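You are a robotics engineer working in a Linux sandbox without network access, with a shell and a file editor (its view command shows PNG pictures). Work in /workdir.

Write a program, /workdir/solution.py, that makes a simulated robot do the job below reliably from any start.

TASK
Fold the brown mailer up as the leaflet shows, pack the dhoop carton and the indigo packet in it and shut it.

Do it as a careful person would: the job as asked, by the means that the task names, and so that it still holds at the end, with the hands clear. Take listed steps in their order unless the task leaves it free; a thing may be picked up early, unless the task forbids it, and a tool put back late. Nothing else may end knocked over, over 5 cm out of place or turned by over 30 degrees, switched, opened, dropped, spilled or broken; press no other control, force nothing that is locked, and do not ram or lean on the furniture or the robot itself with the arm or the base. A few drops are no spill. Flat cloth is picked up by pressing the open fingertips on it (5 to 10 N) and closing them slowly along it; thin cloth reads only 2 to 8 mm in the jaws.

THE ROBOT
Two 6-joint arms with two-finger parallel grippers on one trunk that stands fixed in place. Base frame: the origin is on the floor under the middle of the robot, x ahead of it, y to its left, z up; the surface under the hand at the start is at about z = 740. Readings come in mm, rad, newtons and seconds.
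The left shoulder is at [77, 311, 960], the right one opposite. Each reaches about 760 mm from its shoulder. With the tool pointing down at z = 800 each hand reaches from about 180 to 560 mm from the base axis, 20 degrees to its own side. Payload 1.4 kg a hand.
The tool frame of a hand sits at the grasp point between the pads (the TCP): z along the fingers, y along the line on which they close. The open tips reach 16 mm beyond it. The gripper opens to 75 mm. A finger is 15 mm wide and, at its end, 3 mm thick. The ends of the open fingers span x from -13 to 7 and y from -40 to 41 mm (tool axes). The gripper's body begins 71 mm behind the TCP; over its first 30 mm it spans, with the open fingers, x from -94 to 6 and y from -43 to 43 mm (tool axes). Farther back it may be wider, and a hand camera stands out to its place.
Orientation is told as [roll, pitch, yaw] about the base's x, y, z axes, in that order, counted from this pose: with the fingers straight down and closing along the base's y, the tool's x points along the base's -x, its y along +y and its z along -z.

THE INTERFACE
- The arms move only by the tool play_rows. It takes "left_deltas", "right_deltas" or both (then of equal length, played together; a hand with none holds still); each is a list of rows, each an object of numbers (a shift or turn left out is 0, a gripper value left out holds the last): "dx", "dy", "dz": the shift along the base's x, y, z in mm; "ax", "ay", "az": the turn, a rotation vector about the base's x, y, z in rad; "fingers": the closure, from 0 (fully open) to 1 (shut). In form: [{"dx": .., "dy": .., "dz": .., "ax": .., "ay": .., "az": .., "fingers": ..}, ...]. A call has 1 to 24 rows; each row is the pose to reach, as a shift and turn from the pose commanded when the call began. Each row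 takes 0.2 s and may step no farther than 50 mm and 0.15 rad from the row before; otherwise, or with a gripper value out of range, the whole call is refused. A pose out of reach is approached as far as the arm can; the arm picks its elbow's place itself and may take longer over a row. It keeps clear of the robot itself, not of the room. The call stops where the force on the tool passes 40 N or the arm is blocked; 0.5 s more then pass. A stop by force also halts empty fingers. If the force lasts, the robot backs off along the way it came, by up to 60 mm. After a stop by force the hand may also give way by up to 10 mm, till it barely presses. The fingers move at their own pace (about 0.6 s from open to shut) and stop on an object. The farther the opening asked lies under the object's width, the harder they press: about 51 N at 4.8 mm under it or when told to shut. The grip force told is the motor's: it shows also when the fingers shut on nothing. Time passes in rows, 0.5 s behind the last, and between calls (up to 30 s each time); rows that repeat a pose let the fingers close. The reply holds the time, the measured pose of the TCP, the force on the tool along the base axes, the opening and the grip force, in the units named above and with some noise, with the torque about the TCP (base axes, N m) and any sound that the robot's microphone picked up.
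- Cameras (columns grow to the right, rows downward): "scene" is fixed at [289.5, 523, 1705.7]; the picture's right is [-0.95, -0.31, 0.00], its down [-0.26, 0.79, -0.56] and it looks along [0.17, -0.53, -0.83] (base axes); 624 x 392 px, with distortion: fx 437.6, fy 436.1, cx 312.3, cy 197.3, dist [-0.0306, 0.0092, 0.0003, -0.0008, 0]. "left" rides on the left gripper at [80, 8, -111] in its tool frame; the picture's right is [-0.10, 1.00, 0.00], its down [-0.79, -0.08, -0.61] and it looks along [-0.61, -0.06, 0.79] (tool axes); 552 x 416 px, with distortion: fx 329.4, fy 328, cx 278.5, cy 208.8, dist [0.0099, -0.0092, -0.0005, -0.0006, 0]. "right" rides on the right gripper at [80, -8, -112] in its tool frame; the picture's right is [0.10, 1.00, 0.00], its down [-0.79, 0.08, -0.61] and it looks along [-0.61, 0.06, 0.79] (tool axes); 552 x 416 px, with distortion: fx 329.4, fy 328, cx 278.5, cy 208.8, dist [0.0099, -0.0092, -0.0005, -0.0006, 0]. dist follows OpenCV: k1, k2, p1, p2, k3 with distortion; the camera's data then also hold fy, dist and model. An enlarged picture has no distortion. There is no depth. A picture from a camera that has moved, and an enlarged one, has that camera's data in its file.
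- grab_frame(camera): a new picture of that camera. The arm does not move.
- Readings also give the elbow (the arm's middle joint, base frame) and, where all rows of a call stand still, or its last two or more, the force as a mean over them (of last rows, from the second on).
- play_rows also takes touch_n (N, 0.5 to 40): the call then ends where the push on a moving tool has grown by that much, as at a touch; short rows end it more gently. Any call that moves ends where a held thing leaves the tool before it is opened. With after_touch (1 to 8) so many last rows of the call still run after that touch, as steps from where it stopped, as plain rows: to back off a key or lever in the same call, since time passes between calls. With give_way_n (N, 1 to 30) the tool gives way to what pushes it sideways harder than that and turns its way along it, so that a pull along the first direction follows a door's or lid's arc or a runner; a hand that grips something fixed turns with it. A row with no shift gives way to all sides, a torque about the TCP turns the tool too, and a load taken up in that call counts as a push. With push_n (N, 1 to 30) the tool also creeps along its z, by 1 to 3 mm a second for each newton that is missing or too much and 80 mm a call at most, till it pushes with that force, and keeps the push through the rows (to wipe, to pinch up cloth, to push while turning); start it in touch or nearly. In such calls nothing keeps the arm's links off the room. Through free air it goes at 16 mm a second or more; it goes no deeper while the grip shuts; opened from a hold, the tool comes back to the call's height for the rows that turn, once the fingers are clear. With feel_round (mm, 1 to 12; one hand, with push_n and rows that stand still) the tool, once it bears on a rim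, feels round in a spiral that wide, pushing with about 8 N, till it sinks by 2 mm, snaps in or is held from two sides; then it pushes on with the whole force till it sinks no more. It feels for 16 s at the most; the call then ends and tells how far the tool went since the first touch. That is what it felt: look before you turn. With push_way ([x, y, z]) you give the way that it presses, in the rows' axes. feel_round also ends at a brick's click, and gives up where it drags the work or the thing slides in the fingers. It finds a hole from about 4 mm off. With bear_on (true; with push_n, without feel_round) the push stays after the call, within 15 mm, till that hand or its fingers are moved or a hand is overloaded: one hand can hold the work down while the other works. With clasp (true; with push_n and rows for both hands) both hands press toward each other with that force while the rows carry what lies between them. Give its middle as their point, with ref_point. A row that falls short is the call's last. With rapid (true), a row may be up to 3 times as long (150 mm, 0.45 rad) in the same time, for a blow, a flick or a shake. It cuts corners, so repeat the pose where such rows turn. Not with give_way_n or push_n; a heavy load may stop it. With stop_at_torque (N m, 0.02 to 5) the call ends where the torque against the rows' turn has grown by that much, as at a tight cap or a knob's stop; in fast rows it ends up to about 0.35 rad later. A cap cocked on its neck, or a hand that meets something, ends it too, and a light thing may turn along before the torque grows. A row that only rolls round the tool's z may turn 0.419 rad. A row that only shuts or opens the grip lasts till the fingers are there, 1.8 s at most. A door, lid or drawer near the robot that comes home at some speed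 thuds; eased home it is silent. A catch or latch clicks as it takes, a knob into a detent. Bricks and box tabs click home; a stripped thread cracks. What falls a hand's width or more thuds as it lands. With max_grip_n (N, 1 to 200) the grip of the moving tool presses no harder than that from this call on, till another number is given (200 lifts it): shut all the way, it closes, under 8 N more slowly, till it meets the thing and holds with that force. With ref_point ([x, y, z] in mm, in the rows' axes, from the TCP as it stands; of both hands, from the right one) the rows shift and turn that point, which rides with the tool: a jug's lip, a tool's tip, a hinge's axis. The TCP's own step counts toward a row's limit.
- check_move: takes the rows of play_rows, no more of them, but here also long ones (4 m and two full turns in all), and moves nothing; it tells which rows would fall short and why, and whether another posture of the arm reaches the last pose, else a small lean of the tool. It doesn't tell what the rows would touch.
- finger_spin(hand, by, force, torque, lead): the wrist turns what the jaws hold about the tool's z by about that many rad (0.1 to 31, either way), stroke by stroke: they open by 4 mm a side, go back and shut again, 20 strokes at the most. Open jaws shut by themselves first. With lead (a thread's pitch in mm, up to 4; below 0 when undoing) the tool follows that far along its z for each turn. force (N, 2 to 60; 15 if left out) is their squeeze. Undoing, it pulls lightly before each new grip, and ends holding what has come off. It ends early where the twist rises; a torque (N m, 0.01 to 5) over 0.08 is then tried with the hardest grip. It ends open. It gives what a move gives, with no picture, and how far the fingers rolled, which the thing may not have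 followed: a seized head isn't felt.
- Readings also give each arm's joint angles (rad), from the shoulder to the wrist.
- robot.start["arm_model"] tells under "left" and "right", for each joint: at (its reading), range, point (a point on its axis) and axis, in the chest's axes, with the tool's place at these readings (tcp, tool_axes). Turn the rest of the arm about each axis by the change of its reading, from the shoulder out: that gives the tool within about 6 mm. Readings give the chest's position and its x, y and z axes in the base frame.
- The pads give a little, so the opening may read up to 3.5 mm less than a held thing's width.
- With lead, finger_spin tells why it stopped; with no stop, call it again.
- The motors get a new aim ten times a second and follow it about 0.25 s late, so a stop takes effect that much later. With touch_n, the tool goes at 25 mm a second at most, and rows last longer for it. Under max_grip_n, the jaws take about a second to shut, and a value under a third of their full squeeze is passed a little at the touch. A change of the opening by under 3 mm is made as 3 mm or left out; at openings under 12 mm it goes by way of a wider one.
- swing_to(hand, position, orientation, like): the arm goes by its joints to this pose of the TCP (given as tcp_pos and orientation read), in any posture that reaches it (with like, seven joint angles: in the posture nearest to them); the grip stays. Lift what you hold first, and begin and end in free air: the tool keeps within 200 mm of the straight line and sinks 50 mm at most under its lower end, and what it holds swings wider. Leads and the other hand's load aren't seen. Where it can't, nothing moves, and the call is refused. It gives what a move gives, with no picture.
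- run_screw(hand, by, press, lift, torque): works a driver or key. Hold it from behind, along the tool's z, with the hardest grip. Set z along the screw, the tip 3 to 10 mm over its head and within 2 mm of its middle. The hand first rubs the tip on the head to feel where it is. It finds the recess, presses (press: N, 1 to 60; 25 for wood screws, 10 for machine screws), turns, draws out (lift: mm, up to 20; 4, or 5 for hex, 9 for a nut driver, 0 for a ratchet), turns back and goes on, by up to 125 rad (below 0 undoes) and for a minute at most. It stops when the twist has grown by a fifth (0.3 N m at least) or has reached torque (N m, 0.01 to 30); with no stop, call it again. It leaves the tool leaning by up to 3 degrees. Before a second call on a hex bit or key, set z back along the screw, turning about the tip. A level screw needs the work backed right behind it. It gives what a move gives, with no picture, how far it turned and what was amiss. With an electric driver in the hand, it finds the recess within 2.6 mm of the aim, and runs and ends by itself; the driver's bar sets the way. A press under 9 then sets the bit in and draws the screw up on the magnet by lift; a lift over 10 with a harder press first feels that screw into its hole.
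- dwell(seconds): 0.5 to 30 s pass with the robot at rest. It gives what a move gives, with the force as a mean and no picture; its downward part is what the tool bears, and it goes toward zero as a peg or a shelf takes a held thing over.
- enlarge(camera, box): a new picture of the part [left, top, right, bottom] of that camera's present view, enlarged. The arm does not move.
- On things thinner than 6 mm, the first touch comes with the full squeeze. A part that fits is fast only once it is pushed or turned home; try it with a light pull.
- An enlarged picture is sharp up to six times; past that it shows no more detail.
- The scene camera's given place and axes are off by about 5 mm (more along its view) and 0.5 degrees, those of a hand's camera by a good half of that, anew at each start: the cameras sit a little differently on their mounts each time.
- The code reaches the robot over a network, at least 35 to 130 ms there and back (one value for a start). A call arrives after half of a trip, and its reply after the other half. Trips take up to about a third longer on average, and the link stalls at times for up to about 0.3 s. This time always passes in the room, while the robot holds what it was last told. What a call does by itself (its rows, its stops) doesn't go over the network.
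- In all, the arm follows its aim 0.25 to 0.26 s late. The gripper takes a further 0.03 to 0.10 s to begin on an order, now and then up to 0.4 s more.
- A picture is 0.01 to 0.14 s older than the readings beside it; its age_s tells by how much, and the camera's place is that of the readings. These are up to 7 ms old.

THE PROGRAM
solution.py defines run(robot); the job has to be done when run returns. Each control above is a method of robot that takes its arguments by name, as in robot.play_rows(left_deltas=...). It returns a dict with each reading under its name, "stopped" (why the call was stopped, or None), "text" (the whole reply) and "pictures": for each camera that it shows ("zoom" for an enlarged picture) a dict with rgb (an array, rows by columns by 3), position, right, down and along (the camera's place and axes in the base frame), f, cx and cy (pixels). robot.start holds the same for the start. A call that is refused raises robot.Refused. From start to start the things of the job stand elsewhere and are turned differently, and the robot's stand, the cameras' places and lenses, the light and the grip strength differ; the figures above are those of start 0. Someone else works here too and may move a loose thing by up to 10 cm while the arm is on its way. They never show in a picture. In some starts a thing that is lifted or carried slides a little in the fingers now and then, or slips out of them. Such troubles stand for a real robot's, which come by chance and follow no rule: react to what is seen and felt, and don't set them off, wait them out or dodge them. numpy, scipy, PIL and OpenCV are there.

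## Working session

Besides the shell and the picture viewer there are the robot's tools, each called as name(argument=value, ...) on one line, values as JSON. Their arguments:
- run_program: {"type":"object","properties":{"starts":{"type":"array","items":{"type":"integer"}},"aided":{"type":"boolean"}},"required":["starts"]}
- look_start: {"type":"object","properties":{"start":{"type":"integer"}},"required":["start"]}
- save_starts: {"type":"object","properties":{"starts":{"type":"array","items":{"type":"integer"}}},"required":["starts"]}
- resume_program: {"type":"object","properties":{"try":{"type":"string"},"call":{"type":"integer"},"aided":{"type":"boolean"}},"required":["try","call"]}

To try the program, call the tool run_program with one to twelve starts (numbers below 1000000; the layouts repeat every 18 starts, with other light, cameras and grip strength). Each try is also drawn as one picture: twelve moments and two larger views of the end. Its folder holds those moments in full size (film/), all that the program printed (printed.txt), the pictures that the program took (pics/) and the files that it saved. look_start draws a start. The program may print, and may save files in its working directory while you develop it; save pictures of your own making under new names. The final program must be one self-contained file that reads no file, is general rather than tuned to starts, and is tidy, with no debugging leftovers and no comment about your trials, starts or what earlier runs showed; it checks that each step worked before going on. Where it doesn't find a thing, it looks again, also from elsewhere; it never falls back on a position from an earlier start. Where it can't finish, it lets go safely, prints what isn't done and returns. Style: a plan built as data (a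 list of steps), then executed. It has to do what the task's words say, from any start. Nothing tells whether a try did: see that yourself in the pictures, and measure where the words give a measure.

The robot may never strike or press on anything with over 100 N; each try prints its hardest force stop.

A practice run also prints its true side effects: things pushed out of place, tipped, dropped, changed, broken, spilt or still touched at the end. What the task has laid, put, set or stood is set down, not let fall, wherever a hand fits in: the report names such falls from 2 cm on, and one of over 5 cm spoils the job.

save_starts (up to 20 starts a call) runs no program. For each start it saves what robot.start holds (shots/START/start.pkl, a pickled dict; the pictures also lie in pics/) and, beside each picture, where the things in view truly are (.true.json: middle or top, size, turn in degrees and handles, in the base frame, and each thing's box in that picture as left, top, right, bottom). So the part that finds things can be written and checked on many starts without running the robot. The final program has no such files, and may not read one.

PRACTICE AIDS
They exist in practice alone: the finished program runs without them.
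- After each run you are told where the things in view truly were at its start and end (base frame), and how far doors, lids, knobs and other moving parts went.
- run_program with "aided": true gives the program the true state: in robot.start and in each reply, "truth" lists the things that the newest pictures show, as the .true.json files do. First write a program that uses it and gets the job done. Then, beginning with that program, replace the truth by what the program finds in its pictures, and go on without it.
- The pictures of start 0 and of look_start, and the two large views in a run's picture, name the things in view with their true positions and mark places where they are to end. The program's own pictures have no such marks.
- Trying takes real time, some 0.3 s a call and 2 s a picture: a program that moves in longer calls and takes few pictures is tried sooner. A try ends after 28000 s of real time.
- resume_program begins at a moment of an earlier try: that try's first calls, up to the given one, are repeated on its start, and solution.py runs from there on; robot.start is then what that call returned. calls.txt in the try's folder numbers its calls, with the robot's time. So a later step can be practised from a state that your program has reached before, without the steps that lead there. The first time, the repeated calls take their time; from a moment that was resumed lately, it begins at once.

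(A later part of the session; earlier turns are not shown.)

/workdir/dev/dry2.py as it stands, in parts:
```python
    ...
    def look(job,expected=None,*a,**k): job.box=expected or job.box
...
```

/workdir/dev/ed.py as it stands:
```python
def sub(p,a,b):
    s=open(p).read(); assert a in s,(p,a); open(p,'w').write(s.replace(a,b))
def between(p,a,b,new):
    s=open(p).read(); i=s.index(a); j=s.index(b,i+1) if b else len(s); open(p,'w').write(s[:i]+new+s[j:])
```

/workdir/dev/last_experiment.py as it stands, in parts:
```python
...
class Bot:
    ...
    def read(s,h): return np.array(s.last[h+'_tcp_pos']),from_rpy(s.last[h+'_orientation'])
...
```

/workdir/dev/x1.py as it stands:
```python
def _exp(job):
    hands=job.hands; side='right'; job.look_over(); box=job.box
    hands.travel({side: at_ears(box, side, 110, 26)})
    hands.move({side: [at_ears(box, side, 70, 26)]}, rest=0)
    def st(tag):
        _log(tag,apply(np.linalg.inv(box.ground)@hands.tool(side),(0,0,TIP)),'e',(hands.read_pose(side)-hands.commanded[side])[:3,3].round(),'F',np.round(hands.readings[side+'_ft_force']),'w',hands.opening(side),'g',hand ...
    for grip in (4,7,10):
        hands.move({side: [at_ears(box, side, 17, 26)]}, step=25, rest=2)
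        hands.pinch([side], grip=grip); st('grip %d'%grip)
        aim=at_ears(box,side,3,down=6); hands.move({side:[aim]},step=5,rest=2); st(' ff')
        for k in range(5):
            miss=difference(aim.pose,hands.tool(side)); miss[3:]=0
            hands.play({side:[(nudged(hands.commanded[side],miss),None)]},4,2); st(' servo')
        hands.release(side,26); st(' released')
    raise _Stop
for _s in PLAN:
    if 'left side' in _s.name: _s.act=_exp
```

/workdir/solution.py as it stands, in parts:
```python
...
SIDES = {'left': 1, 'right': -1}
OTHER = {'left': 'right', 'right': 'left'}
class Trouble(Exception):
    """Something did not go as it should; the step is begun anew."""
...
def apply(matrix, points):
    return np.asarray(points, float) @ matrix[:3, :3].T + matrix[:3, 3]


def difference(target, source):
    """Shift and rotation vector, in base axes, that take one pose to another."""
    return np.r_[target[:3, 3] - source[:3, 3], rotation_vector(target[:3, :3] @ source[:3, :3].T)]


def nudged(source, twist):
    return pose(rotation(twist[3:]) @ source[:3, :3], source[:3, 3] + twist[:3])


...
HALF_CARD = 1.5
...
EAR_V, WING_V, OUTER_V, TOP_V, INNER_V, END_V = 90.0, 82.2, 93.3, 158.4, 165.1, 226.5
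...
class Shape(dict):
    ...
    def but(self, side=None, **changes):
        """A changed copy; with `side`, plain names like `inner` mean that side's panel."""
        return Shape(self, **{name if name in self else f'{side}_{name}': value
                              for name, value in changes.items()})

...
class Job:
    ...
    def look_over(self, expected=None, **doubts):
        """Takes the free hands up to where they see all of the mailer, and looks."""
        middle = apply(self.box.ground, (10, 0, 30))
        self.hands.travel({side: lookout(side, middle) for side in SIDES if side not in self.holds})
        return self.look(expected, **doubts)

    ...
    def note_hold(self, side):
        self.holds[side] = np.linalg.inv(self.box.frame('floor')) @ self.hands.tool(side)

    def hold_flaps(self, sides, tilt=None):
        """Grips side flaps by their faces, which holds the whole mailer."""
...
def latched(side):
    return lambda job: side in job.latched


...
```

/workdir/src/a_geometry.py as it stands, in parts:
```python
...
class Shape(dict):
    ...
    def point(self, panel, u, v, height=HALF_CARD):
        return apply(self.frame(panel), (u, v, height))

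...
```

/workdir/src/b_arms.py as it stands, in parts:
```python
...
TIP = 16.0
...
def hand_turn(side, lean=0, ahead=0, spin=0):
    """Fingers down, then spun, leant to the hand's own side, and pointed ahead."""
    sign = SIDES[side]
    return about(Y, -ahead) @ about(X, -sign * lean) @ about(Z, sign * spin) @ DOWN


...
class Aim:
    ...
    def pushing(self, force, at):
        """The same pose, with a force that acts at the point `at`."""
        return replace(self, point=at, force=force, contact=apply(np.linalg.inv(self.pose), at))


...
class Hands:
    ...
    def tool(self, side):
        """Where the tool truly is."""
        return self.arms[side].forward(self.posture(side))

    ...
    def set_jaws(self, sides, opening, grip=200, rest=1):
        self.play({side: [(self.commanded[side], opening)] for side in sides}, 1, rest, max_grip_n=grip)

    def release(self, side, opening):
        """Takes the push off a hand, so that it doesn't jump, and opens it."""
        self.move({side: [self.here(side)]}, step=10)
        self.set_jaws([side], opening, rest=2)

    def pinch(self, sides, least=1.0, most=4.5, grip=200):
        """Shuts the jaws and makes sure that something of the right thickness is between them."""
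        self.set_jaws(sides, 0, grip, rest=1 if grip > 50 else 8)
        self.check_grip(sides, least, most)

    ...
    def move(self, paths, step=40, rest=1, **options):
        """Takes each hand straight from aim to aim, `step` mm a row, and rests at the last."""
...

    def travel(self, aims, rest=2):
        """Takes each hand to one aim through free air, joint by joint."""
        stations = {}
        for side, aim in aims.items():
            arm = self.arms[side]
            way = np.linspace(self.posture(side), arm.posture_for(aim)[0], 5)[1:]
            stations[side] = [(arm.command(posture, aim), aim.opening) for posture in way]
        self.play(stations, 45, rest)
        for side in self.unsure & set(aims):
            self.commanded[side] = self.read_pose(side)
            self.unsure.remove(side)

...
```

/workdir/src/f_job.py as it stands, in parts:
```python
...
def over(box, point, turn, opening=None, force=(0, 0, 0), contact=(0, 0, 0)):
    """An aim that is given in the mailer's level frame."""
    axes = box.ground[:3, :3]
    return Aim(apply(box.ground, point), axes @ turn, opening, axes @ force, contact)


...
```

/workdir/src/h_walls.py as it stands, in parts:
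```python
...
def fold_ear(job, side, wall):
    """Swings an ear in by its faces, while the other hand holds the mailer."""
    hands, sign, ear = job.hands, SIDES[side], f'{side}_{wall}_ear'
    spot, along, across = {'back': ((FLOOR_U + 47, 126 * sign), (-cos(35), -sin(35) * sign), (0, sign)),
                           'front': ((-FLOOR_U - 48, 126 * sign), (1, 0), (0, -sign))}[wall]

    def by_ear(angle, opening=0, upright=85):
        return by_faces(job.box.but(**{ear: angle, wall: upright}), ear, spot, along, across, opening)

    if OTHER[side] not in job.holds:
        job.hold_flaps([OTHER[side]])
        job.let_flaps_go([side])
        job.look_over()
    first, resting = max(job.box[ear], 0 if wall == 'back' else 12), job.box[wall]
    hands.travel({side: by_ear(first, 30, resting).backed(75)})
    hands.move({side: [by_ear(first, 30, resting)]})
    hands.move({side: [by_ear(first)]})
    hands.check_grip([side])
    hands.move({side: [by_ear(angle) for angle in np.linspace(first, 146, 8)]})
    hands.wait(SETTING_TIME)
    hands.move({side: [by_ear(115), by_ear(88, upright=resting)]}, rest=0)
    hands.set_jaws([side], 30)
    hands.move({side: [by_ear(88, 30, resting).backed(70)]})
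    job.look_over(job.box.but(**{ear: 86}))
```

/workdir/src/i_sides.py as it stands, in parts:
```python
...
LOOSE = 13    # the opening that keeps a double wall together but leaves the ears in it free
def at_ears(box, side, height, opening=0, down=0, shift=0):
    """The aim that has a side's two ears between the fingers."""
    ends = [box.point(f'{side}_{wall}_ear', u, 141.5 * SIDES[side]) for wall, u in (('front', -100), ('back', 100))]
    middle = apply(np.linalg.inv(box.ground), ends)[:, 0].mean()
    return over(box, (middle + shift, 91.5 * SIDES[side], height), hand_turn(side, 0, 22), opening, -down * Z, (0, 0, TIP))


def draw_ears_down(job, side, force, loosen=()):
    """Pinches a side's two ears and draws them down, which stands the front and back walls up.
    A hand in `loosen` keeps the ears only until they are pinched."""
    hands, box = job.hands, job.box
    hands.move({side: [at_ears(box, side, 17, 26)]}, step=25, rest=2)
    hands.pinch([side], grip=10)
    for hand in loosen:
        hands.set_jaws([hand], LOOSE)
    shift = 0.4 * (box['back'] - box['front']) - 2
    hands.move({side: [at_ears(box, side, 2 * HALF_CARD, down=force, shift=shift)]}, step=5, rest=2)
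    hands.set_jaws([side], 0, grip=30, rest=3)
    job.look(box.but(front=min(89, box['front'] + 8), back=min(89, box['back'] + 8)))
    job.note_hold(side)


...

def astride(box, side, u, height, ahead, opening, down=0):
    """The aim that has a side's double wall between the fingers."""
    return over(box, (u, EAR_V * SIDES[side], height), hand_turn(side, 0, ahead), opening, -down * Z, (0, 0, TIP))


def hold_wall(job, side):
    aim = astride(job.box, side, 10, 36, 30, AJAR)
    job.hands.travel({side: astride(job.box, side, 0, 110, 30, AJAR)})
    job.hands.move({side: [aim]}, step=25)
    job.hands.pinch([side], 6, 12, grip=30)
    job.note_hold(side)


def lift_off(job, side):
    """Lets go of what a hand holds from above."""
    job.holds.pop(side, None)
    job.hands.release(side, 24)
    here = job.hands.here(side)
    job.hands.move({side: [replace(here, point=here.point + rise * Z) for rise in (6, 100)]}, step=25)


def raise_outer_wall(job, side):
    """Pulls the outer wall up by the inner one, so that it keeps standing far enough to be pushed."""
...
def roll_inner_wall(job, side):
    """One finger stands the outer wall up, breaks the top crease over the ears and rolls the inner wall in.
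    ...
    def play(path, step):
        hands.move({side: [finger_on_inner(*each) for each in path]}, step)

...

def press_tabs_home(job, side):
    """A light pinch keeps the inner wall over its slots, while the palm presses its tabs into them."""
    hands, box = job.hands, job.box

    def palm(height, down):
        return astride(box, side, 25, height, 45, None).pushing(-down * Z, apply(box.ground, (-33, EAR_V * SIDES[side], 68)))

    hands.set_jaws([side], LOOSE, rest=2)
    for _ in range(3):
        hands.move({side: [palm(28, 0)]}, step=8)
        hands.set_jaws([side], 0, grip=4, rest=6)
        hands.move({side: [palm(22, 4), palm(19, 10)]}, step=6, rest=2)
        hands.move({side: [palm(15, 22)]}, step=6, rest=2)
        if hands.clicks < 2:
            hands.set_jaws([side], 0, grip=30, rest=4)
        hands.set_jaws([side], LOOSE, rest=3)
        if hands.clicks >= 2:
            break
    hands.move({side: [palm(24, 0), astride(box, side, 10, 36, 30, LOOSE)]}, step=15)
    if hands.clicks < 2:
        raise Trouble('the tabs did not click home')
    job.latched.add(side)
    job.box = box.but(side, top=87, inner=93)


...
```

```bash
cd /workdir && ./lg -1 | sed -E 's/ (lfe|lbe|lt|li|ri|L)=[-0-9]+//g' | paste - - | cut -c1-200
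```

```text
### runs/058_start5	== fold the left side wall call 161 t=358 real 0
 look 164  q0.86 n554 err[0.5 1.5 1.1] 388,-3,-0 y2.3 p-0 r-0 F=76 B=76(+9)(-7)(+9) rfe=86(+3) rbe=86(-5)	grip 4 [0.4, -89.8, 18.5] e [0.0, 2.0, 1.0] F [-1.0, -1.0, 1.0] w 2.5 g 7.6
   spy  388,-2,-0 y2.3 p-0 r-0 F=77 B=76 rfe=87 rbe=87	 ff [-1.4, -91.1, 3.9] e [16.0, 10.0, 15.0] F [1.0, -0.0, 7.0] w 3.1 g 6.2
   spy  386,-3,-0 y1.8 p0 r0 F=90 B=83 rfe=86 rbe=86	 servo [-1.1, -92.0, 3.5] e [15.0, 9.0, 16.0] F [-0.0, -1.0, 9.0] w 3.1 g 5.8
   spy  386,-3,-0 y1.8 p0 r-0 F=90 B=83 rfe=86 rbe=86	 servo [-1.0, -92.0, 3.4] e [14.0, 9.0, 16.0] F [-2.0, -2.0, 7.0] w 3.1 g 5.5
   spy  386,-3,-0 y1.8 p0 r-0 F=90 B=83 rfe=86 rbe=86	 servo [-1.2, -91.6, 3.4] e [13.0, 9.0, 17.0] F [-3.0, -1.0, 8.0] w 2.9 g 5.5
   spy  386,-3,-0 y1.8 p0 r-0 F=90 B=83 rfe=86 rbe=86	 servo [-0.7, -92.2, 3.5] e [13.0, 8.0, 17.0] F [-1.0, -1.0, 9.0] w 2.9 g 5.9
   spy  386,-3,-0 y1.8 p0 r0 F=90 B=83 rfe=86 rbe=86	 servo [-0.9, -91.8, 3.2] e [12.0, 8.0, 17.0] F [-4.0, -2.0, 10.0] w 2.9 g 5.5
   spy  386,-3,-0 y1.8 p0 r-0 F=90 B=83 rfe=86 rbe=86	 released [-0.3, -91.4, 4.8] e [1.0, 0.0, 2.0] F [-1.0, 0.0, -0.0] w 26.0 g 0.1
   spy  386,-3,0 y1.9 p0 r-0 F=83 B=79 rfe=86 rbe=85	grip 7 [-0.3, -91.9, 14.9] e [-0.0, -0.0, -2.0] F [0.0, 0.0, 1.0] w 2.7 g 9.4
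   spy  386,-3,0 y1.9 p0 r-0 F=83 B=79 rfe=86 rbe=86	 ff [-0.8, -91.9, 5.5] e [16.0, 9.0, 17.0] F [-0.0, -0.0, 6.0] w 3.1 g 5.1
   spy  386,-3,-0 y1.8 p0 r-0 F=91 B=85 rfe=86 rbe=86	 servo [-0.9, -91.7, 3.6] e [16.0, 9.0, 17.0] F [-2.0, -1.0, 8.0] w 3.1 g 5.3
   spy  386,-3,-0 y1.8 p0 r0 F=92 B=87 rfe=86 rbe=86	 servo [-1.1, -91.3, 3.6] e [15.0, 9.0, 18.0] F [-3.0, -2.0, 7.0] w 3.1 g 5.0
   spy  386,-3,-0 y1.8 p0 r-0 F=92 B=87 rfe=86 rbe=86	 servo [-0.6, -92.8, 3.3] e [14.0, 7.0, 18.0] F [-4.0, -2.0, 9.0] w 3.1 g 5.6
   spy  386,-3,-0 y1.8 p0 r-0 F=92 B=87 rfe=86 rbe=86	 servo [-0.8, -92.5, 3.2] e [14.0, 7.0, 19.0] F [-3.0, -1.0, 10.0] w 3.1 g 5.5
   spy  386,-3,-0 y1.8 p0 r0 F=92 B=87 rfe=86 rbe=86	 servo [-0.8, -92.0, 3.3] e [13.0, 6.0, 19.0] F [-2.0, -3.0, 8.0] w 3.1 g 5.5
   spy  386,-3,-0 y1.8 p0 r0 F=92 B=87 rfe=86 rbe=86	 released [-0.6, -92.2, 4.4] e [0.0, -0.0, 1.0] F [0.0, 0.0, -0.0] w 26.2 g 0.1
   spy  386,-3,-0 y1.8 p0 r-0 F=83 B=79 rfe=86 rbe=86	grip 10 [-1.7, -92.5, 15.5] e [-2.0, -1.0, -1.0] F [-0.0, 0.0, 1.0] w 2.7 g 13.9
   spy  386,-3,0 y1.9 p0 r-0 F=83 B=79 rfe=85 rbe=85	 ff [-1.2, -91.0, 7.0] e [16.0, 10.0, 18.0] F [-1.0, 0.0, 8.0] w 2.9 g 10.8
   spy  386,-3,-0 y1.8 p-0 r-0 F=90 B=84 rfe=86 rbe=86	 servo [-0.7, -91.6, 4.7] e [15.0, 9.0, 20.0] F [-2.0, 0.0, 10.0] w 2.9 g 11.0
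   spy  386,-3,-0 y1.9 p-0 r-0 F=92 B=86 rfe=87 rbe=87	 servo [-0.6, -91.8, 4.1] e [15.0, 9.0, 21.0] F [-3.0, -1.0, 10.0] w 2.9 g 11.6
   spy  386,-3,-0 y1.9 p-0 r0 F=92 B=87 rfe=87 rbe=87	 servo [-0.8, -91.8, 3.2] e [14.0, 9.0, 21.0] F [-3.0, -1.0, 11.0] w 2.9 g 11.3
   spy  386,-3,-0 y1.9 p-0 r0 F=92 B=88 rfe=87 rbe=87	 servo [-0.8, -91.8, 3.2] e [14.0, 8.0, 22.0] F [-4.0, -2.0, 12.0] w 2.9 g 11.1
   spy  386,-3,-0 y1.9 p-0 r-0 F=92 B=88 rfe=87 rbe=87	 servo [-0.7, -91.8, 3.1] e [13.0, 8.0, 22.0] F [-4.0, -1.0, 14.0] w 2.9 g 10.9
   spy  386,-3,-0 y1.9 p0 r-0 F=92 B=88 rfe=87 rbe=87	 released [-0.3, -90.8, 4.5] e [0.0, 1.0, 1.0] F [-0.0, 0.0, 0.0] w 25.8 g 0.0
   spy  386,-3,-0 y1.9 p0 r-0 F=83 B=79 rfe=86 rbe=86	stopped
end real 147	
```

```bash
cd /workdir && cat > /tmp/e.py <<'EOF'
exec(open('dev/ed.py').read())
p='src/i_sides.py'
between(p,'def draw_ears_down','def astride','''def draw_ears_down(job, side, goal, loosen=()):
    """Pinches a side's two ears lightly and draws them down to the floor, which stands the front and back walls
    up to about `goal`. A hand in `loosen` keeps the ears only until they are pinched."""
    hands, box = job.hands, job.box
    stroke = np.clip(1.4 * (goal - (box['front'] + box['back']) / 2), 2, 15)
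    hands.move({side: [at_ears(box, side, 2 * HALF_CARD + stroke, 26)]}, step=20, rest=2)
    hands.pinch([side], grip=6)
    for hand in loosen:
        hands.set_jaws([hand], LOOSE)
    lowest = at_ears(box, side, 2 * HALF_CARD, down=7, shift=0.3 * (box['back'] - box['front']) - 3)
    hands.move({side: [lowest]}, step=5, rest=2)
    hands.insist(side, lowest)
    hands.set_jaws([side], 0, grip=30, rest=3)
    job.look(box.but(front=min(goal, 89), back=min(goal, 89)))
    job.note_hold(side)


def clamp_ears(job, side):
    """Holds the front and back walls nearly upright, but not so far in that they are in the inner wall's way."""
    hands = job.hands
    hands.travel({side: at_ears(job.box, side, 110, 26)})
    hands.move({side: [at_ears(job.box, side, 70, 26)]}, rest=0)
    for goal in (87, 85, 83):
        draw_ears_down(job, side, goal)
        if max(job.box['front'], job.box['back']) < 90.5:
            break
        hands.release(side, 26)
        job.look(job.box.but(front=83, back=79))


''')
between(p,'def press_tabs_home',None,'''def press_tabs_home(job, side, opening):
    """The jaws keep the inner wall over its slots, while the palm presses its tabs into them."""
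    hands, box = job.hands, job.box

    def palm(height, down):
        return astride(box, side, 25, height, 45, None).pushing(-down * Z, apply(box.ground, (-33, EAR_V * SIDES[side], 68)))

    hands.set_jaws([side], LOOSE, rest=2)
    hands.move({side: [palm(28, 0)]}, step=8)
    hands.set_jaws([side], opening, grip=4, rest=6)
    hands.move({side: [palm(22, 4), palm(19, 10)]}, step=6, rest=2)
    hands.move({side: [palm(15, 22)]}, step=6, rest=2)
    if hands.clicks < 2:
        hands.set_jaws([side], 0, grip=30, rest=4)
    hands.set_jaws([side], LOOSE, rest=3)
    hands.move({side: [palm(24, 0), astride(box, side, 10, 36, 30, LOOSE)]}, step=15)


def fold_side(job, side):
    hands, other = job.hands, OTHER[side]
    if other in job.latched:
        hold_wall(job, other)
    else:
        job.hold_flaps([side])
        job.look_over()
        clamp_ears(job, other)
    raise_outer_wall(job, side)
    hands.clicks = 0
    roll_inner_wall(job, side)
    for attempt, opening in enumerate((0, 9.7, 0, 10.3, 9.2)):
        if other not in job.latched and (attempt % 2 or min(job.box['front'], job.box['back']) < 82):
            hands.set_jaws([side], 0)
            hands.release(other, 26)
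            draw_ears_down(job, other, 95, loosen=[side])
        press_tabs_home(job, side, opening)
        if hands.clicks >= 2:
            break
    else:
        raise Trouble('the tabs did not click home')
    job.latched.add(side)
    for hand in (other, side):
        lift_off(job, hand)
    job.look_over(job.box.but(side, top=87, inner=93))


''')
p='src/b_arms.py'
sub(p,'''    def travel(self''','''    def insist(self, side, aim, within=2, times=3):
        """Aims on by what the hand still misses, to get through a resistance of unknown size."""
        for _ in range(times):
            miss = difference(aim.pose, self.tool(side)) * (1, 1, 1, 0, 0, 0)
            if np.linalg.norm(miss) > within:
                self.play({side: [(nudged(self.commanded[side], miss), None)]}, 4, 2)

    def travel(self''')
p='src/h_walls.py'
sub(p,'upright=85','upright=88')
sub(p,"0 if wall == 'back' else 12), job.box[wall]","0 if wall == 'back' else 12), job.box[wall] + 3")
EOF
python3 /tmp/e.py; export OMP_NUM_THREADS=1; ./b "runs/052:left side" spy=1 moves=1 stop=wings && python3 dev/dry2.py 5 -v
```

```text
resume runs/052_start5 161 fold the left side wall
--- 5: 82 calls 
```

resume_program(try="runs/052_start5", call=161, aided=true)

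```text
start 5: the program ran to its end; ended at 636 s after 166 calls; force stops 1, the hardest at 40 N; side effects: order box left side is still touched; order box left inner is still touched; picture: runs/059_start5/film.png
truly, at the start (base frame, mm): brown mailer middle [393.0, 37.0, 741.0], turned -84.0 degrees; dhoop carton middle [391.0, 367.0, 749.0], turned 173.0 degrees; brown mailer inside top [397.0, 37.0, 743.0], turned -84.0 degrees; indigo packet middle [427.0, -303.0, 751.0], turned -109.0 degrees; brown mailer left wall top middle [376.0, 198.0, 741.0], turned to 0.0 degrees (shut 90.0, open 0.0); brown mailer left inner wall middle [373.0, 233.0, 741.0], turned to 0.0 degrees (shut 90.0, open 0.0); brown mailer left outer wall middle [380.0, 162.0, 741.0], turned to -0.0 degrees (shut 90.0, open 0.0); brown mailer left front ear middle [294.0, 142.0, 741.0], turned to -0.0 degrees (shut 90.0, open 0.0); brown mailer right front ear middle [317.0, -86.0, 741.0], turned to -0.0 degrees (shut 90.0, open 0.0); brown mailer left back ear middle [468.0, 160.0, 741.0], turned to 0.0 degrees (shut 90.0, open 0.0); brown mailer front wall middle [304.0, 28.0, 741.0], turned to 0.0 degrees (shut 90.0, open 0.0); brown mailer right outer wall middle [406.0, -88.0, 741.0], turned to -0.0 degrees (shut 90.0, open 0.0); brown mailer right wall top middle [409.0, -124.0, 741.0], turned to 0.0 degrees (shut 90.0, open 0.0); brown mailer right inner wall middle [413.0, -159.0, 741.0], turned to 0.0 degrees (shut 90.0, open 0.0); brown mailer back wall middle [481.0, 46.0, 741.0], turned to -0.0 degrees (shut 90.0, open 0.0); brown mailer left lid wing middle [558.0, 161.0, 741.0], turned to 0.0 degrees (shut 90.0, open 0.0)
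truly, at the end (base frame, mm): brown mailer middle [378.0, 1.0, 742.0], turned -90.0 degrees; dhoop carton middle [391.0, 367.0, 749.0], turned 173.0 degrees; brown mailer right inner wall middle [379.0, -86.0, 774.0], turned to 85.4 degrees (shut 90.0, open 0.0); brown mailer right outer wall middle [379.0, -93.0, 774.0], turned to 89.6 degrees (shut 90.0, open 0.0); brown mailer left outer wall middle [378.0, 94.0, 774.0], turned to 90.0 degrees (shut 90.0, open 0.0); brown mailer left wall top middle [378.0, 90.0, 807.0], turned to 90.3 degrees (shut 90.0, open 0.0); brown mailer right back ear middle [411.0, -89.0, 773.0], turned to 89.5 degrees (shut 90.0, open 0.0); brown mailer left front ear middle [347.0, 91.0, 772.0], turned to 89.6 degrees (shut 90.0, open 0.0); brown mailer right wall top middle [379.0, -89.0, 806.0], turned to 94.9 degrees (shut 90.0, open 0.0); brown mailer right front ear middle [348.0, -90.0, 772.0], turned to 89.5 degrees (shut 90.0, open 0.0); brown mailer back wall middle [436.0, 1.0, 774.0], turned to 88.7 degrees (shut 90.0, open 0.0); brown mailer front wall middle [322.0, 0.0, 774.0], turned to 91.0 degrees (shut 90.0, open 0.0); brown mailer left lid wing middle [471.0, 107.0, 849.0], turned to -1.3 degrees (shut 90.0, open 0.0); brown mailer right lid wing middle [472.0, -105.0, 849.0], turned to -1.4 degrees (shut 90.0, open 0.0); brown mailer lid middle [471.0, 1.0, 849.0], turned to -38.1 degrees (shut 90.0, open 0.0); brown mailer tuck flap middle [524.0, 1.0, 914.0], turned to -0.0 degrees (shut 90.0, open 0.0)
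truly, parts that move: brown mailer left wall top turns from 90 (shut) to 0 (open) degrees: 0 at the start, -0.7 to 90.5 on the way, 90.3 at the end; brown mailer left inner wall turns from 90 (shut) to 0 (open) degrees: 0 at the start, 0 to 119 on the way, 90.1 at the end; brown mailer left outer wall turns from 90 (shut) to 0 (open) degrees: -0 at the start, -0.1 to 90.5 on the way, 90 at the end; brown mailer left front ear turns from 90 (shut) to 0 (open) degrees: -0 at the start, -0 to 90.2 on the way, 89.6 at the end; brown mailer right front ear turns from 90 (shut) to 0 (open) degrees: -0 at the start, -0 to 90.1 on the way, 89.5 at the end; brown mailer left back ear turns from 90 (shut) to 0 (open) degrees: 0 at the start, 0 to 90.6 on the way, 89.6 at the end; brown mailer front wall turns from 90 (shut) to 0 (open) degrees: 0 at the start, 0 to 91.3 on the way, 91 at the end; brown mailer right outer wall turns from 90 (shut) to 0 (open) degrees: -0 at the start, -0.2 to 90.4 on the way, 89.6 at the end
CRASH Trouble('stopped in row 2 (right hand): the force on the tool passed its limit at 40 N (the readings are from after the stop); the commanded pose is now the measured one')
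```

```bash
cd /workdir && ./lg -1 'mv.*(raise_outer|roll_inner|lift_off|hold_wall|press_tabs)' | cut -c1-200
```

```text
### runs/059_start5
== fold the left side wall call 161 t=358 real 0
    mv 162 fold_side r [-38, -87, 196] e [-1, 0, 2] F [-8, 0, -2] w74.8
 look 164 fold_side q0.86 n557 err[0.4 1.5 1.1] 388,-3,-0 y2.3 p-0 r-0 F=76 B=76 L=-38(+9) lfe=86 lbe=86 lt=7(-7) li=58(+9) rfe=86(+3) rbe=86(-5)
    mv 165 fold_side/clamp_ears r [1, -93, 108] e [1, -1, -2] F [5, 3, -1] w26.2
    mv 166 fold_side/clamp_ears r [1, -92, 73] e [1, 0, 3] F [-1, -2, 2] w26.2
    mv 167 clamp_ears/draw_ears_down r [1, -89, 20] e [1, 2, 2] F [0, 0, 1] w26.2
    mv 168 draw_ears_down/pinch r [1, -90, 20] e [1, 2, 1] F [-2, -1, 1] w2.5
    mv 169 clamp_ears/draw_ears_down r [0, -91, 5] e [23, 12, 17] F [0, 0, 6] w2.9
    mv 170 draw_ears_down/insist r [0, -90, 4] e [25, 13, 18] F [2, 1, 9] w3.1
    mv 171 draw_ears_down/insist r [0, -90, 4] e [27, 14, 18] F [1, 1, 7] w3.1
    mv 172 draw_ears_down/insist r [-1, -90, 4] e [29, 16, 19] F [3, 0, 6] w3.1
    mv 173 clamp_ears/draw_ears_down r [-1, -90, 4] e [29, 16, 19] F [2, 1, 7] w2.7
 look 175 clamp_ears/draw_ears_down q0.76 n214 err[-0.6 1.8 0.9] 388,-2,-0 y2.3 p0 r0 F=90 B=88 lfe=86 lbe=86(+4) lt=7(-7) li=58(+9) rfe=87 rbe=87(-4) ri=34(+3)
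    mv 176 clamp_ears/release r [2, -91, 5] e [1, 0, 1] F [-1, 0, 0] w2.5
    mv 177 clamp_ears/release r [3, -89, 5] e [1, 1, 1] F [0, 0, 0] w25.6
 look 179 fold_side/clamp_ears q0.77 n273 err[0.2 2.6 0.9] 388,-3,-0 y2.3 p0 r-0 F=83(-6) B=79 lfe=86(-7) lbe=86 lt=7(-7) li=58(+9) rfe=86 rbe=86(-7) ri=34
    mv 180 clamp_ears/draw_ears_down r [-5, -93, 9] e [-3, -2, -3] F [0, 0, -1] w25.6
    mv 181 draw_ears_down/pinch r [-3, -91, 10] e [-2, 0, -2] F [0, 1, 0] w2.5
    mv 182 clamp_ears/draw_ears_down r [-3, -91, 4] e [21, 11, 17] F [0, -1, 6] w2.7
    mv 183 clamp_ears/draw_ears_down r [-3, -90, 4] e [20, 12, 17] F [-1, -1, 7] w2.1
 look 185 clamp_ears/draw_ears_down q0.71 n214 err[-0.1 2.5 0.7] 388,-3,-0 y2.3 p-0 r-0 F=89 B=81 lfe=86(-3) lbe=86 lt=7(-7) li=58(+10) rfe=89(-4) rbe=89(-7) ri=34(+3)
   spy wait 388,-4,0 y1.8 p0 r-0 F=89 B=81 L=-38 lfe=89 lbe=88 lo=85 li=22 rfe=90 rbe=90 ri=34
 look 194 fold_side/raise_outer_wall q0.85 n332 err[-1.0 3.0 0.9] 388,-4,-0 y2.1 p0 r-0 F=89 B=81 L=-38(+12) lfe=86 li=34(-3) rfe=90(-6) rbe=90(-5) ri=34
 look 210 fold_side/roll_inner_wall q0.79 n158 err[1.2 0.4 0.7] 388,-3,1 y2.3 p0 r0 F=89 B=81 lfe=90(-5) lo=90 lt=66 li=114 rfe=90(-5) rbe=90(-4) ri=34(+5)
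    mv 211 fold_side l [-8, 92, 26] e [1, 0, 0] F [0, 1, -1] w8.4
    mv 212 fold_side/release r [-2, -88, 5] e [1, 0, 2] F [1, 3, -1] w2.1
    mv 213 fold_side/release r [-2, -86, 5] e [1, 1, 1] F [0, 0, 1] w26.2
    mv 214 fold_side/draw_ears_down r [2, -91, 13] e [-2, 0, -4] F [0, 1, -2] w26.2
    mv 215 draw_ears_down/pinch r [4, -92, 13] e [-1, 0, -3] F [1, 0, 0] w2.9
    mv 216 fold_side/draw_ears_down l [-8, 90, 28] e [2, -2, 2] F [0, 0, 0] w10.7
    mv 217 fold_side/draw_ears_down r [1, -91, 8] e [23, 12, 21] F [0, 0, 8] w2.9
    mv 218 draw_ears_down/insist r [0, -89, 5] e [24, 13, 23] F [1, 0, 9] w2.9
    mv 219 draw_ears_down/insist r [0, -90, 4] e [26, 15, 23] F [0, 1, 10] w2.9
    mv 220 draw_ears_down/insist r [0, -90, 3] e [28, 17, 23] F [1, 0, 10] w2.9
    mv 221 fold_side/draw_ears_down r [1, -90, 3] e [28, 16, 23] F [0, 0, 10] w2.5
 look 223 fold_side/draw_ears_down q0.82 n162 err[1.1 2.3 0.6] 387,-5,1 y1.3 p-0 r1 F=91 B=89 lfe=90(-3) lo=90 lt=60(+4) li=114 rfe=89(-7) rbe=89(-5) ri=34(+3)
  >> 231 fold_side/press_tabs_home stopped in row 6 (left hand): the held thing left the tool; the commanded pose is now the measured one
    mv 233 fold_side l [9, 93, 32] e [-1, 3, -4] F [1, -1, 1] w8.6
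    mv 234 fold_side/release r [3, -86, 5] e [-1, 1, 0] F [-1, 1, 2] w2.5
    mv 235 fold_side/release r [3, -79, 6] e [-1, 7, 1] F [-1, 2, 0] w26.5
    mv 236 fold_side/draw_ears_down r [-4, -89, 9] e [-6, 2, -1] F [-2, 0, 0] w26.5
    mv 237 draw_ears_down/pinch r [-3, -91, 9] e [-4, 0, -1] F [0, 0, -1] w3.1
    mv 238 fold_side/draw_ears_down l [8, 92, 31] e [-2, 2, -5] F [1, -1, -1] w12.6
    mv 239 fold_side/draw_ears_down r [-5, -90, 4] e [17, 12, 17] F [0, 0, 8] w3.1
    mv 240 draw_ears_down/insist r [-5, -91, 4] e [15, 12, 17] F [-1, 0, 10] w3.1
    mv 241 fold_side/draw_ears_down r [-5, -91, 3] e [15, 12, 17] F [-1, 1, 9] w2.7
 look 243 fold_side/draw_ears_down q0.73 n76 err[-0.5 1.5 0.8] 381,-1,3 y1.6 p-0 r2 F=91(+5) B=89 L=-38(+12) lfe=90 lo=90 lt=62(+3) li=113(+3) rfe=86 rbe=86 ro=2 ri=34
  >> 259 fold_side/press_tabs_home stopped in row 8 (left hand): the held thing left the tool; the commanded pose is now the measured one
    mv 261 fold_side l [10, 92, 34] e [0, 2, -2] F [1, 0, 0] w8.6
    mv 262 fold_side/release r [1, -89, 5] e [-1, 1, 0] F [-2, 1, 1] w2.5
    mv 263 fold_side/release r [3, -85, 6] e [1, 5, 2] F [-1, 1, 1] w25.4
    mv 264 fold_side/draw_ears_down r [4, -86, 6] e [1, 5, 0] F [0, 1, 1] w25.4
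    mv 265 draw_ears_down/pinch r [3, -87, 7] e [0, 4, 1] F [0, 0, 0] w2.7
    mv 266 fold_side/draw_ears_down l [10, 91, 35] e [0, 1, -1] F [0, -1, -1] w13.9
    mv 267 fold_side/draw_ears_down r [-1, -87, 4] e [21, 15, 16] F [0, -1, 7] w2.9
    mv 268 draw_ears_down/insist r [0, -89, 4] e [23, 17, 17] F [2, 3, 7] w2.9
    mv 269 draw_ears_down/insist r [0, -89, 4] e [26, 20, 17] F [1, 1, 8] w2.9
    mv 270 draw_ears_down/insist r [0, -89, 4] e [28, 21, 18] F [2, 3, 7] w2.9
    mv 271 fold_side/draw_ears_down r [0, -90, 4] e [28, 21, 18] F [3, 3, 7] w2.5
 look 273 fold_side/draw_ears_down q0.72 n72 err[-1.3 1.1 1.1] 376,1,2 y0.9 p0 r1 F=91 B=89 L=-38(+12) lfe=90(-4) lo=90 lt=62(+4) li=112(+4) rfe=88(-4) rbe=88(-4) ri=34
  >> 277 fold_side/press_tabs_home heard: click, click
    mv 287 fold_side l [-28, 91, 195] e [0, 0, 1] F [-2, 1, -1] w75.0 r [-37, -89, 195] e [-2, -1, 1] F [-1, 0, 0] w74.5
 look 289 fold_side q0.86 n631 err[0.2 3.9 0.9] 377,-1,-0 y0.0 p-0 r0 F=91 L=-38(+12) lbe=90 lo=90 lt=90 li=89 rfe=86 rbe=86 ri=34(+3)
== fold the right side wall call 289 t=568 real 584
   spy wait 377,1,0 y-0.2 p0 r0 F=91 B=89 lbe=90 lo=90 lt=90 li=90 rfe=89 rbe=89 ro=86 ri=21
 look 304 fold_side/raise_outer_wall q0.81 n272 err[1.0 2.8 1.3] 377,1,0 y-0.1 p0 r-0 F=91 B=89(+3) L=-38(+11) lfe=90(-4) lbe=90 lo=90 lt=90 li=90 rfe=87 ri=32
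 look 320 fold_side/roll_inner_wall q0.85 n135 err[2.6 3.4 0.9] 377,1,0 y-0.0 p0 r0 F=91 B=88(+4) lfe=90(-4) lbe=90 lo=90 lt=90(-3) li=90 rfe=90(-5) rbe=90 ro=90 rt=74(-6) ri=107(+12)
  >> 327 fold_side/press_tabs_home heard: click, click | stopped in row 2 (right hand): the force on the tool passed its limit at 40 N (the readings are from after the stop); the commanded pose is now
CRASH _tabs_home
    hands.set_jaws([side], LOOSE, rest=3)
    ~~~~~~~~~~~~~~^^^^^^^^^^^^^^^^^^^^^^^
  File "solution.py", line 374, in set_jaws
    self.play({side: [(self.commanded[side], opening)] for side in sides}, 1, rest, max_grip_n=grip)
    ~~~~~~~~~^^^^^^^^^^^^^^^^^^^^^^^^^^^^^^^^^^^^^^^^^^^^^^^^^^^^^^^^^^^^^^^^^^^^^^^^^^^^^^^^^^^^^^^
  File "solution.py", line 1607, in _play
    _play0(s,stations,*a,**k)
    ~~~~~~^^^^^^^^^^^^^^^^^^^
  File "solution.py", line 440, in play
    raise Trouble(reply['stopped'])
<run_path>.Trouble: stopped in row 2 (right hand): the force on the tool passed its limit at 40 N (the readings are from after the stop); the commanded pose is now the measured one

end real 756
```

```bash
cd /workdir && grep -E 'press_tabs' runs/059_start5/log.txt | cut -c1-150; sed -n '/^def palm/,/^def /p' dev/seq.py; grep -n "^def " dev/seq.py | tr '\n' ' '
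```

```text
    mv 224 fold_side/press_tabs_home l [-9, 88, 29] e [2, -3, 3] F [1, -1, 0] w14.3
    mv 225 fold_side/press_tabs_home l [19, 87, 24] e [-6, -3, -4] F [-1, -1, 2] w11.5
    mv 226 fold_side/press_tabs_home l [20, 89, 24] e [-5, -1, -4] F [0, 0, 0] w9.0
    mv 227 fold_side/press_tabs_home l [20, 90, 18] e [23, -19, 28] F [-2, 1, 11] w9.0
    mv 228 fold_side/press_tabs_home l [17, 90, 15] e [56, -45, 57] F [-3, 2, 24] w9.0
    mv 229 fold_side/press_tabs_home l [17, 90, 15] e [56, -44, 57] F [-5, 3, 25] w8.8
    mv 230 fold_side/press_tabs_home l [17, 88, 15] e [57, -47, 57] F [-5, 3, 26] w14.7
  >> 231 fold_side/press_tabs_home stopped in row 6 (left hand): the held thing left the tool; the commanded pose is now the measured one
    mv 232 fold_side/press_tabs_home l [7, 89, 31] e [-3, -1, -5] F [-3, 3, 0] w12.4
    mv 232 fold_side/press_tabs_home l [7, 89, 31] e [-3, -1, -5] F [-3, 3, 0] w12.4
    mv 244 fold_side/press_tabs_home l [16, 88, 31] e [-2, 2, -4] F [1, -1, -1] w12.6
    mv 245 fold_side/press_tabs_home l [21, 88, 27] e [-4, -2, -1] F [0, -3, 1] w12.6
    mv 246 fold_side/press_tabs_home l [22, 90, 26] e [-3, 0, -1] F [0, 0, 0] w9.9
    mv 247 fold_side/press_tabs_home l [19, 90, 17] e [22, -19, 26] F [-2, 0, 10] w9.7
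    mv 248 fold_side/press_tabs_home l [17, 90, 14] e [55, -44, 54] F [-3, 1, 25] w9.9
    mv 249 fold_side/press_tabs_home l [16, 91, 13] e [54, -44, 54] F [-4, 2, 26] w8.8
    mv 250 fold_side/press_tabs_home l [17, 89, 14] e [55, -45, 54] F [-4, 2, 27] w12.8
    mv 251 fold_side/press_tabs_home l [13, 88, 35] e [3, -2, -1] F [-1, -1, -3] w12.8
    mv 252 fold_side/press_tabs_home l [13, 88, 35] e [2, -2, -1] F [1, -1, -1] w12.8
    mv 253 fold_side/press_tabs_home l [21, 88, 28] e [-4, -2, 0] F [0, 1, 1] w12.8
    mv 254 fold_side/press_tabs_home l [22, 89, 29] e [-3, -1, 1] F [-2, -1, 1] w9.0
    mv 255 fold_side/press_tabs_home l [22, 89, 21] e [24, -20, 30] F [-3, 0, 12] w9.0
    mv 256 fold_side/press_tabs_home l [19, 90, 15] e [57, -44, 55] F [-3, 2, 24] w9.2
    mv 257 fold_side/press_tabs_home l [19, 90, 14] e [57, -44, 55] F [-3, 3, 26] w8.8
    mv 258 fold_side/press_tabs_home l [19, 88, 15] e [57, -46, 55] F [-3, 2, 26] w14.7
  >> 259 fold_side/press_tabs_home stopped in row 8 (left hand): the held thing left the tool; the commanded pose is now the measured one
    mv 260 fold_side/press_tabs_home l [10, 89, 34] e [0, -1, -2] F [1, 0, -1] w12.8
    mv 260 fold_side/press_tabs_home l [10, 89, 34] e [0, -1, -2] F [1, 0, -1] w12.8
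    mv 274 fold_side/press_tabs_home l [15, 89, 34] e [-1, 0, -2] F [0, -2, 0] w14.1
    mv 275 fold_side/press_tabs_home l [23, 90, 29] e [-2, 0, 1] F [-1, -1, 2] w12.8
    mv 276 fold_side/press_tabs_home l [24, 89, 30] e [-1, -1, 2] F [-1, 1, 1] w10.5
  >> 277 fold_side/press_tabs_home heard: click, click
    mv 277 fold_side/press_tabs_home l [20, 91, 16] e [22, -18, 24] F [0, 0, 10] w10.3
    mv 278 fold_side/press_tabs_home l [17, 91, 12] e [55, -43, 51] F [-2, 1, 23] w10.3
    mv 279 fold_side/press_tabs_home l [17, 89, 12] e [55, -45, 51] F [-2, 0, 23] w13.2
    mv 280 fold_side/press_tabs_home l [10, 91, 36] e [0, 1, 0] F [1, -3, -1] w13.2
    mv 321 fold_side/press_tabs_home r [-9, -89, 28] e [0, 1, 2] F [0, -1, 1] w12.6
    mv 322 fold_side/press_tabs_home r [24, -90, 26] e [-1, 0, -2] F [0, 1, 0] w12.6
    mv 323 fold_side/press_tabs_home r [24, -90, 26] e [-1, 0, -2] F [0, 0, 1] w8.6
    mv 324 fold_side/press_tabs_home r [24, -92, 24] e [28, 18, 33] F [-5, -1, 16] w8.6
    mv 325 fold_side/press_tabs_home r [21, -95, 18] e [63, 40, 58] F [-6, -2, 26] w8.8
    mv 326 fold_side/press_tabs_home r [21, -95, 18] e [63, 40, 58] F [-7, -2, 26] w8.8
  >> 327 fold_side/press_tabs_home heard: click, click | stopped in row 2 (right hand): the force on the tool passed its limit at 40 N (the readings a
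2:def clasp(b,a): 12:def pitch(b,a): 16:def front(b,a): 27:def WG(a,th,ps,f=1,F=None,back=0,p=0): 31:def back(b,a): 40:def over(b,a): 51:def hold(b,a,h): 53:def letgo(b,a,h): 55:def ears(b,a,h): 66:def earsL(b,a): 70:def earsR(b,a): 72:def SW(a,h,o,ab,f=1,Ft=0,Fa=0,back=0,tilt=12): 74:def outer(b,a): 79:def RL(a,h,o,t,i,lean,w,F=0,r=46,gap=0,u=-8,fwd=12,Fz=0): 82:def RF(a,h,o,t,i,r,lean,w,F=0,d=0,gap=0): 85:def VC(a,h,z,f,Fz=0,u=1,**k): return wp((u,SG[h]*91.5,z),ori(h,0,22),f,(0,0,-Fz),(0,0,16),a(**k)) 86:def press(b,a,h): 92:def rise(b,a,h): 96:def roll(b,a,h): 105:def PN(h,Fz,z,f,u=-8,fwd=12,lean=0): return wp((u,SG[h]*90,z),ori(h,lean,fwd),f,(0,0,-Fz)) 106:def seat(b,a,h): 113:def seatL(b,a): seat(b,a,'left') 114:def riseR(b,a): 118:def rollR(b,a): b.grab('scene'); b.centre(); roll(b,a,'right') 119:def seatR(b,a): seat(b,a,'right') 120:def clear(b,a): 123:def pressR(b,a): press(b,a,'right') 124:def riseL(b,a): b.grab('scene'); b.centre(); rise(b,a,'left') 125:def rollL(b,a): b.grab('scene'); b.centre(); roll(b,a,'left') 126:def LT(a,h,al,ps=None): 130:def LP(a,h,s,v,n): return on(a,'lid',121.5+s,SG[h]*v,1.5+n) 131:def LH(a,h,f,F=None,back=0,ps=None,al=76,s=68,v=84,n=0): 133:def fingerA(a,T,P,w,F): 135:def WF(a,h,W,w,F=0,r=35,gap=0,al=74,s0=46): 138:def TF(a,h,W,w,F=0,r=35,gap=0,v=25,lean=48): 141:def lidup(b,a): 148:def flap(b,a): 155:def wing(b,a,h,H): 160:def WP(g,h,F=None,f=1,back=0): T=LT(g,h,74); return wp(LP(g,h,46,54,1.5)-back*T[:,2],T,f,F,ang=g) 161:def wingL(b,a): 163:def wingR(b,a): 167:def GF(a,L,T,r,F,fwd,gap=0,v=25): 170:def shut(b,a): 179:def home(b,a): 185:def run(robot): drive(robot,[clasp,pitch,front,back,over,earsL,earsR,pressR,riseL,rollL,seatL,riseR,rollR,seatR,clear,lidup,flap,wingL,wingR,shut,home,end]) 
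```

```bash
cd /workdir && cat > /tmp/e.py <<'EOF'
exec(open('dev/ed.py').read())
p='src/i_sides.py'
between(p,'def at_ears','def astride','''def at_ears(box, side, height, opening=0, force=(0, 0, 0)):
    """The aim that has a side's two ears between the fingers."""
    ends = [box.point(f'{side}_{wall}_ear', u, 141.5 * SIDES[side]) for wall, u in (('front', -100), ('back', 100))]
    middle = apply(np.linalg.inv(box.ground), ends)[:, 0].mean()
    return over(box, (middle, 91.5 * SIDES[side], height), hand_turn(side, 0, 22), opening, force, (0, 0, TIP))


def draw_ears_down(job, side, goal, loosen=()):
    """Pinches a side's two ears lightly and draws them down to the floor, which stands the front and back walls
    up to about `goal`. A hand in `loosen` keeps the ears only until they are pinched."""
    hands, box, floor = job.hands, job.box, 2 * HALF_CARD
    start = at_ears(box, side, floor + np.clip(1.4 * (goal - (box['front'] + box['back']) / 2), 2, 15), 26)
    hands.move({side: [start]}, step=20, rest=2)
    hands.insist(side, start)
    hands.pinch([side], grip=6)
    for hand in loosen:
        hands.set_jaws([hand], LOOSE, rest=3)
    end = at_ears(box, side, floor, force=(-3, 0, -7))     # the lid makes the back wall the heavier one
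    hands.move({side: [end]}, step=5, rest=2)
    hands.insist(side, end, Z)
    job.look(box.but(front=min(goal, 89), back=min(goal, 89)), front=3, back=3)
    if max(job.box['front'], job.box['back']) > goal + 3.5:
        end = at_ears(box, side, floor + 3.5, force=(-3, 0, -3))
        hands.move({side: [end]}, step=5, rest=2)
        hands.insist(side, end, Z, within=1)
    hands.set_jaws([side], 0, grip=30, rest=3)
    job.note_hold(side)


def clamp_ears(job, side):
    """Holds the front and back walls nearly upright, but not so far in that they are in the inner wall's way."""
    job.hands.travel({side: at_ears(job.box, side, 110, 26)})
    job.hands.move({side: [at_ears(job.box, side, 70, 26)]}, rest=0)
    draw_ears_down(job, side, 87)


''')
between(p,'def press_tabs_home','    job.latched.add','''def press_tabs_home(job, side):
    """With the double wall loosely between the fingers, the palm presses its tabs into their slots.
    Tabs that stand beside the slots are slid into them by shutting the jaws."""
    hands, box = job.hands, job.box

    def palm(height, down):
        return astride(box, side, 25, height, 45, None).pushing(-down * Z, apply(box.ground, (-33, EAR_V * SIDES[side], 68)))

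    hands.set_jaws([side], LOOSE, rest=3)
    hands.move({side: [palm(30, 0)]}, step=8)
    hands.move({side: [palm(23, 3), palm(20, 8), palm(17, 14)]}, step=6, rest=2)
    if hands.clicks < 2:
        hands.set_jaws([side], 0, grip=30, rest=5)
        hands.set_jaws([side], LOOSE, rest=3)
    hands.move({side: [palm(14, 21)]}, step=6, rest=2)
    hands.move({side: [palm(24, 0), astride(box, side, 10, 36, 30, LOOSE)]}, step=15)


def fold_side(job, side):
    hands, other = job.hands, OTHER[side]
    if other in job.latched:
        hold_wall(job, other)
    else:
        job.hold_flaps([side])
        job.look_over()
        clamp_ears(job, other)
    raise_outer_wall(job, side)
    hands.clicks = 0
    roll_inner_wall(job, side)
    for attempt in range(5):
        if attempt % 2 and other not in job.latched:
            hands.set_jaws([side], 0)
            hands.release(other, 26)
            job.box = job.box.but(front=84, back=84)
            draw_ears_down(job, other, 92, loosen=[side])
        press_tabs_home(job, side)
        if hands.clicks >= 2:
            break
    else:
        raise Trouble('the tabs did not click home')
''')
p='src/b_arms.py'
between(p,'    def insist','    def travel','''    def insist(self, side, aim, axes=(1, 1, 1), within=2):
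        """Aims on by what the hand still misses along some axes, to get through a resistance of unknown size."""
        for _ in range(3):
            miss = difference(aim.pose, self.tool(side)) * (*axes, 0, 0, 0)
            if np.linalg.norm(miss) > within:
                self.play({side: [(nudged(self.commanded[side], miss), None)]}, 4, 2)

''')
EOF
python3 /tmp/e.py; export OMP_NUM_THREADS=1; ./b "runs/052:left side" spy=1 moves=1 stop=right\ side && python3 dev/dry2.py 5 -v
```

```text
resume runs/052_start5 161 fold the left side wall
--- 5: 40 calls 
```

resume_program(try="runs/052_start5", call=161, aided=true)

```text
start 5: the program ran to its end; ended at 445 s after 53 calls; force stops 0; side effects: none; picture: runs/060_start5/film.png
truly, at the start (base frame, mm): brown mailer middle [393.0, 37.0, 741.0], turned -84.0 degrees; dhoop carton middle [391.0, 367.0, 749.0], turned 173.0 degrees; brown mailer inside top [397.0, 37.0, 743.0], turned -84.0 degrees; indigo packet middle [427.0, -303.0, 751.0], turned -109.0 degrees; brown mailer left wall top middle [376.0, 198.0, 741.0], turned to 0.0 degrees (shut 90.0, open 0.0); brown mailer left inner wall middle [373.0, 233.0, 741.0], turned to 0.0 degrees (shut 90.0, open 0.0); brown mailer left outer wall middle [380.0, 162.0, 741.0], turned to -0.0 degrees (shut 90.0, open 0.0); brown mailer left front ear middle [294.0, 142.0, 741.0], turned to -0.0 degrees (shut 90.0, open 0.0); brown mailer right front ear middle [317.0, -86.0, 741.0], turned to -0.0 degrees (shut 90.0, open 0.0); brown mailer left back ear middle [468.0, 160.0, 741.0], turned to 0.0 degrees (shut 90.0, open 0.0); brown mailer front wall middle [304.0, 28.0, 741.0], turned to 0.0 degrees (shut 90.0, open 0.0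); brown mailer right outer wall middle [406.0, -88.0, 741.0], turned to -0.0 degrees (shut 90.0, open 0.0); brown mailer right wall top middle [409.0, -124.0, 741.0], turned to 0.0 degrees (shut 90.0, open 0.0); brown mailer right inner wall middle [413.0, -159.0, 741.0], turned to 0.0 degrees (shut 90.0, open 0.0); brown mailer back wall middle [481.0, 46.0, 741.0], turned to -0.0 degrees (shut 90.0, open 0.0); brown mailer left lid wing middle [558.0, 161.0, 741.0], turned to 0.0 degrees (shut 90.0, open 0.0)
truly, at the end (base frame, mm): brown mailer middle [389.0, -3.0, 741.0], turned -88.0 degrees; dhoop carton middle [391.0, 367.0, 749.0], turned 173.0 degrees; brown mailer inside top [393.0, -3.0, 743.0], turned -88.0 degrees; indigo packet middle [427.0, -303.0, 751.0], turned -109.0 degrees; brown mailer left wall top middle [385.0, 87.0, 807.0], turned to 90.2 degrees (shut 90.0, open 0.0); brown mailer left lid wing middle [480.0, 107.0, 848.0], turned to -1.4 degrees (shut 90.0, open 0.0); brown mailer right lid wing middle [488.0, -105.0, 848.0], turned to -1.4 degrees (shut 90.0, open 0.0); brown mailer left front ear middle [353.0, 86.0, 773.0], turned to 89.5 degrees (shut 90.0, open 0.0); brown mailer left inner wall middle [386.0, 84.0, 775.0], turned to 89.1 degrees (shut 90.0, open 0.0); brown mailer left outer wall middle [385.0, 91.0, 774.0], turned to 89.6 degrees (shut 90.0, open 0.0); brown mailer right front ear middle [360.0, -95.0, 773.0], turned to 86.6 degrees (shut 90.0, open 0.0); brown mailer lid middle [484.0, 1.0, 848.0], turned to -38.2 degrees (shut 90.0, open 0.0); brown mailer left back ear middle [418.0, 89.0, 774.0], turned to 89.5 degrees (shut 90.0, open 0.0); brown mailer right back ear middle [425.0, -93.0, 774.0], turned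 to 86.4 degrees (shut 90.0, open 0.0); brown mailer front wall middle [332.0, -5.0, 774.0], turned to 88.9 degrees (shut 90.0, open 0.0); brown mailer tuck flap middle [538.0, 3.0, 912.0], turned to -0.0 degrees (shut 90.0, open 0.0)
truly, parts that move: brown mailer left wall top turns from 90 (shut) to 0 (open) degrees: 0 at the start, -0.9 to 91.7 on the way, 90.2 at the end; brown mailer left inner wall turns from 90 (shut) to 0 (open) degrees: 0 at the start, 0 to 102.1 on the way, 89.1 at the end; brown mailer left outer wall turns from 90 (shut) to 0 (open) degrees: -0 at the start, -0 to 90.4 on the way, 89.6 at the end; brown mailer left front ear turns from 90 (shut) to 0 (open) degrees: -0 at the start, -0 to 90.2 on the way, 89.5 at the end; brown mailer right front ear turns from 90 (shut) to 0 (open) degrees: -0 at the start, -0 to 109.3 on the way, 86.6 at the end; brown mailer left back ear turns from 90 (shut) to 0 (open) degrees: 0 at the start, 0 to 90.7 on the way, 89.5 at the end; brown mailer front wall turns from 90 (shut) to 0 (open) degrees: 0 at the start, 0 to 89.5 on the way, 88.9 at the end; brown mailer right outer wall turns from 90 (shut) to 0 (open) degrees: -0 at the start, -0 to 0.6 on the way, 0 at the end
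```

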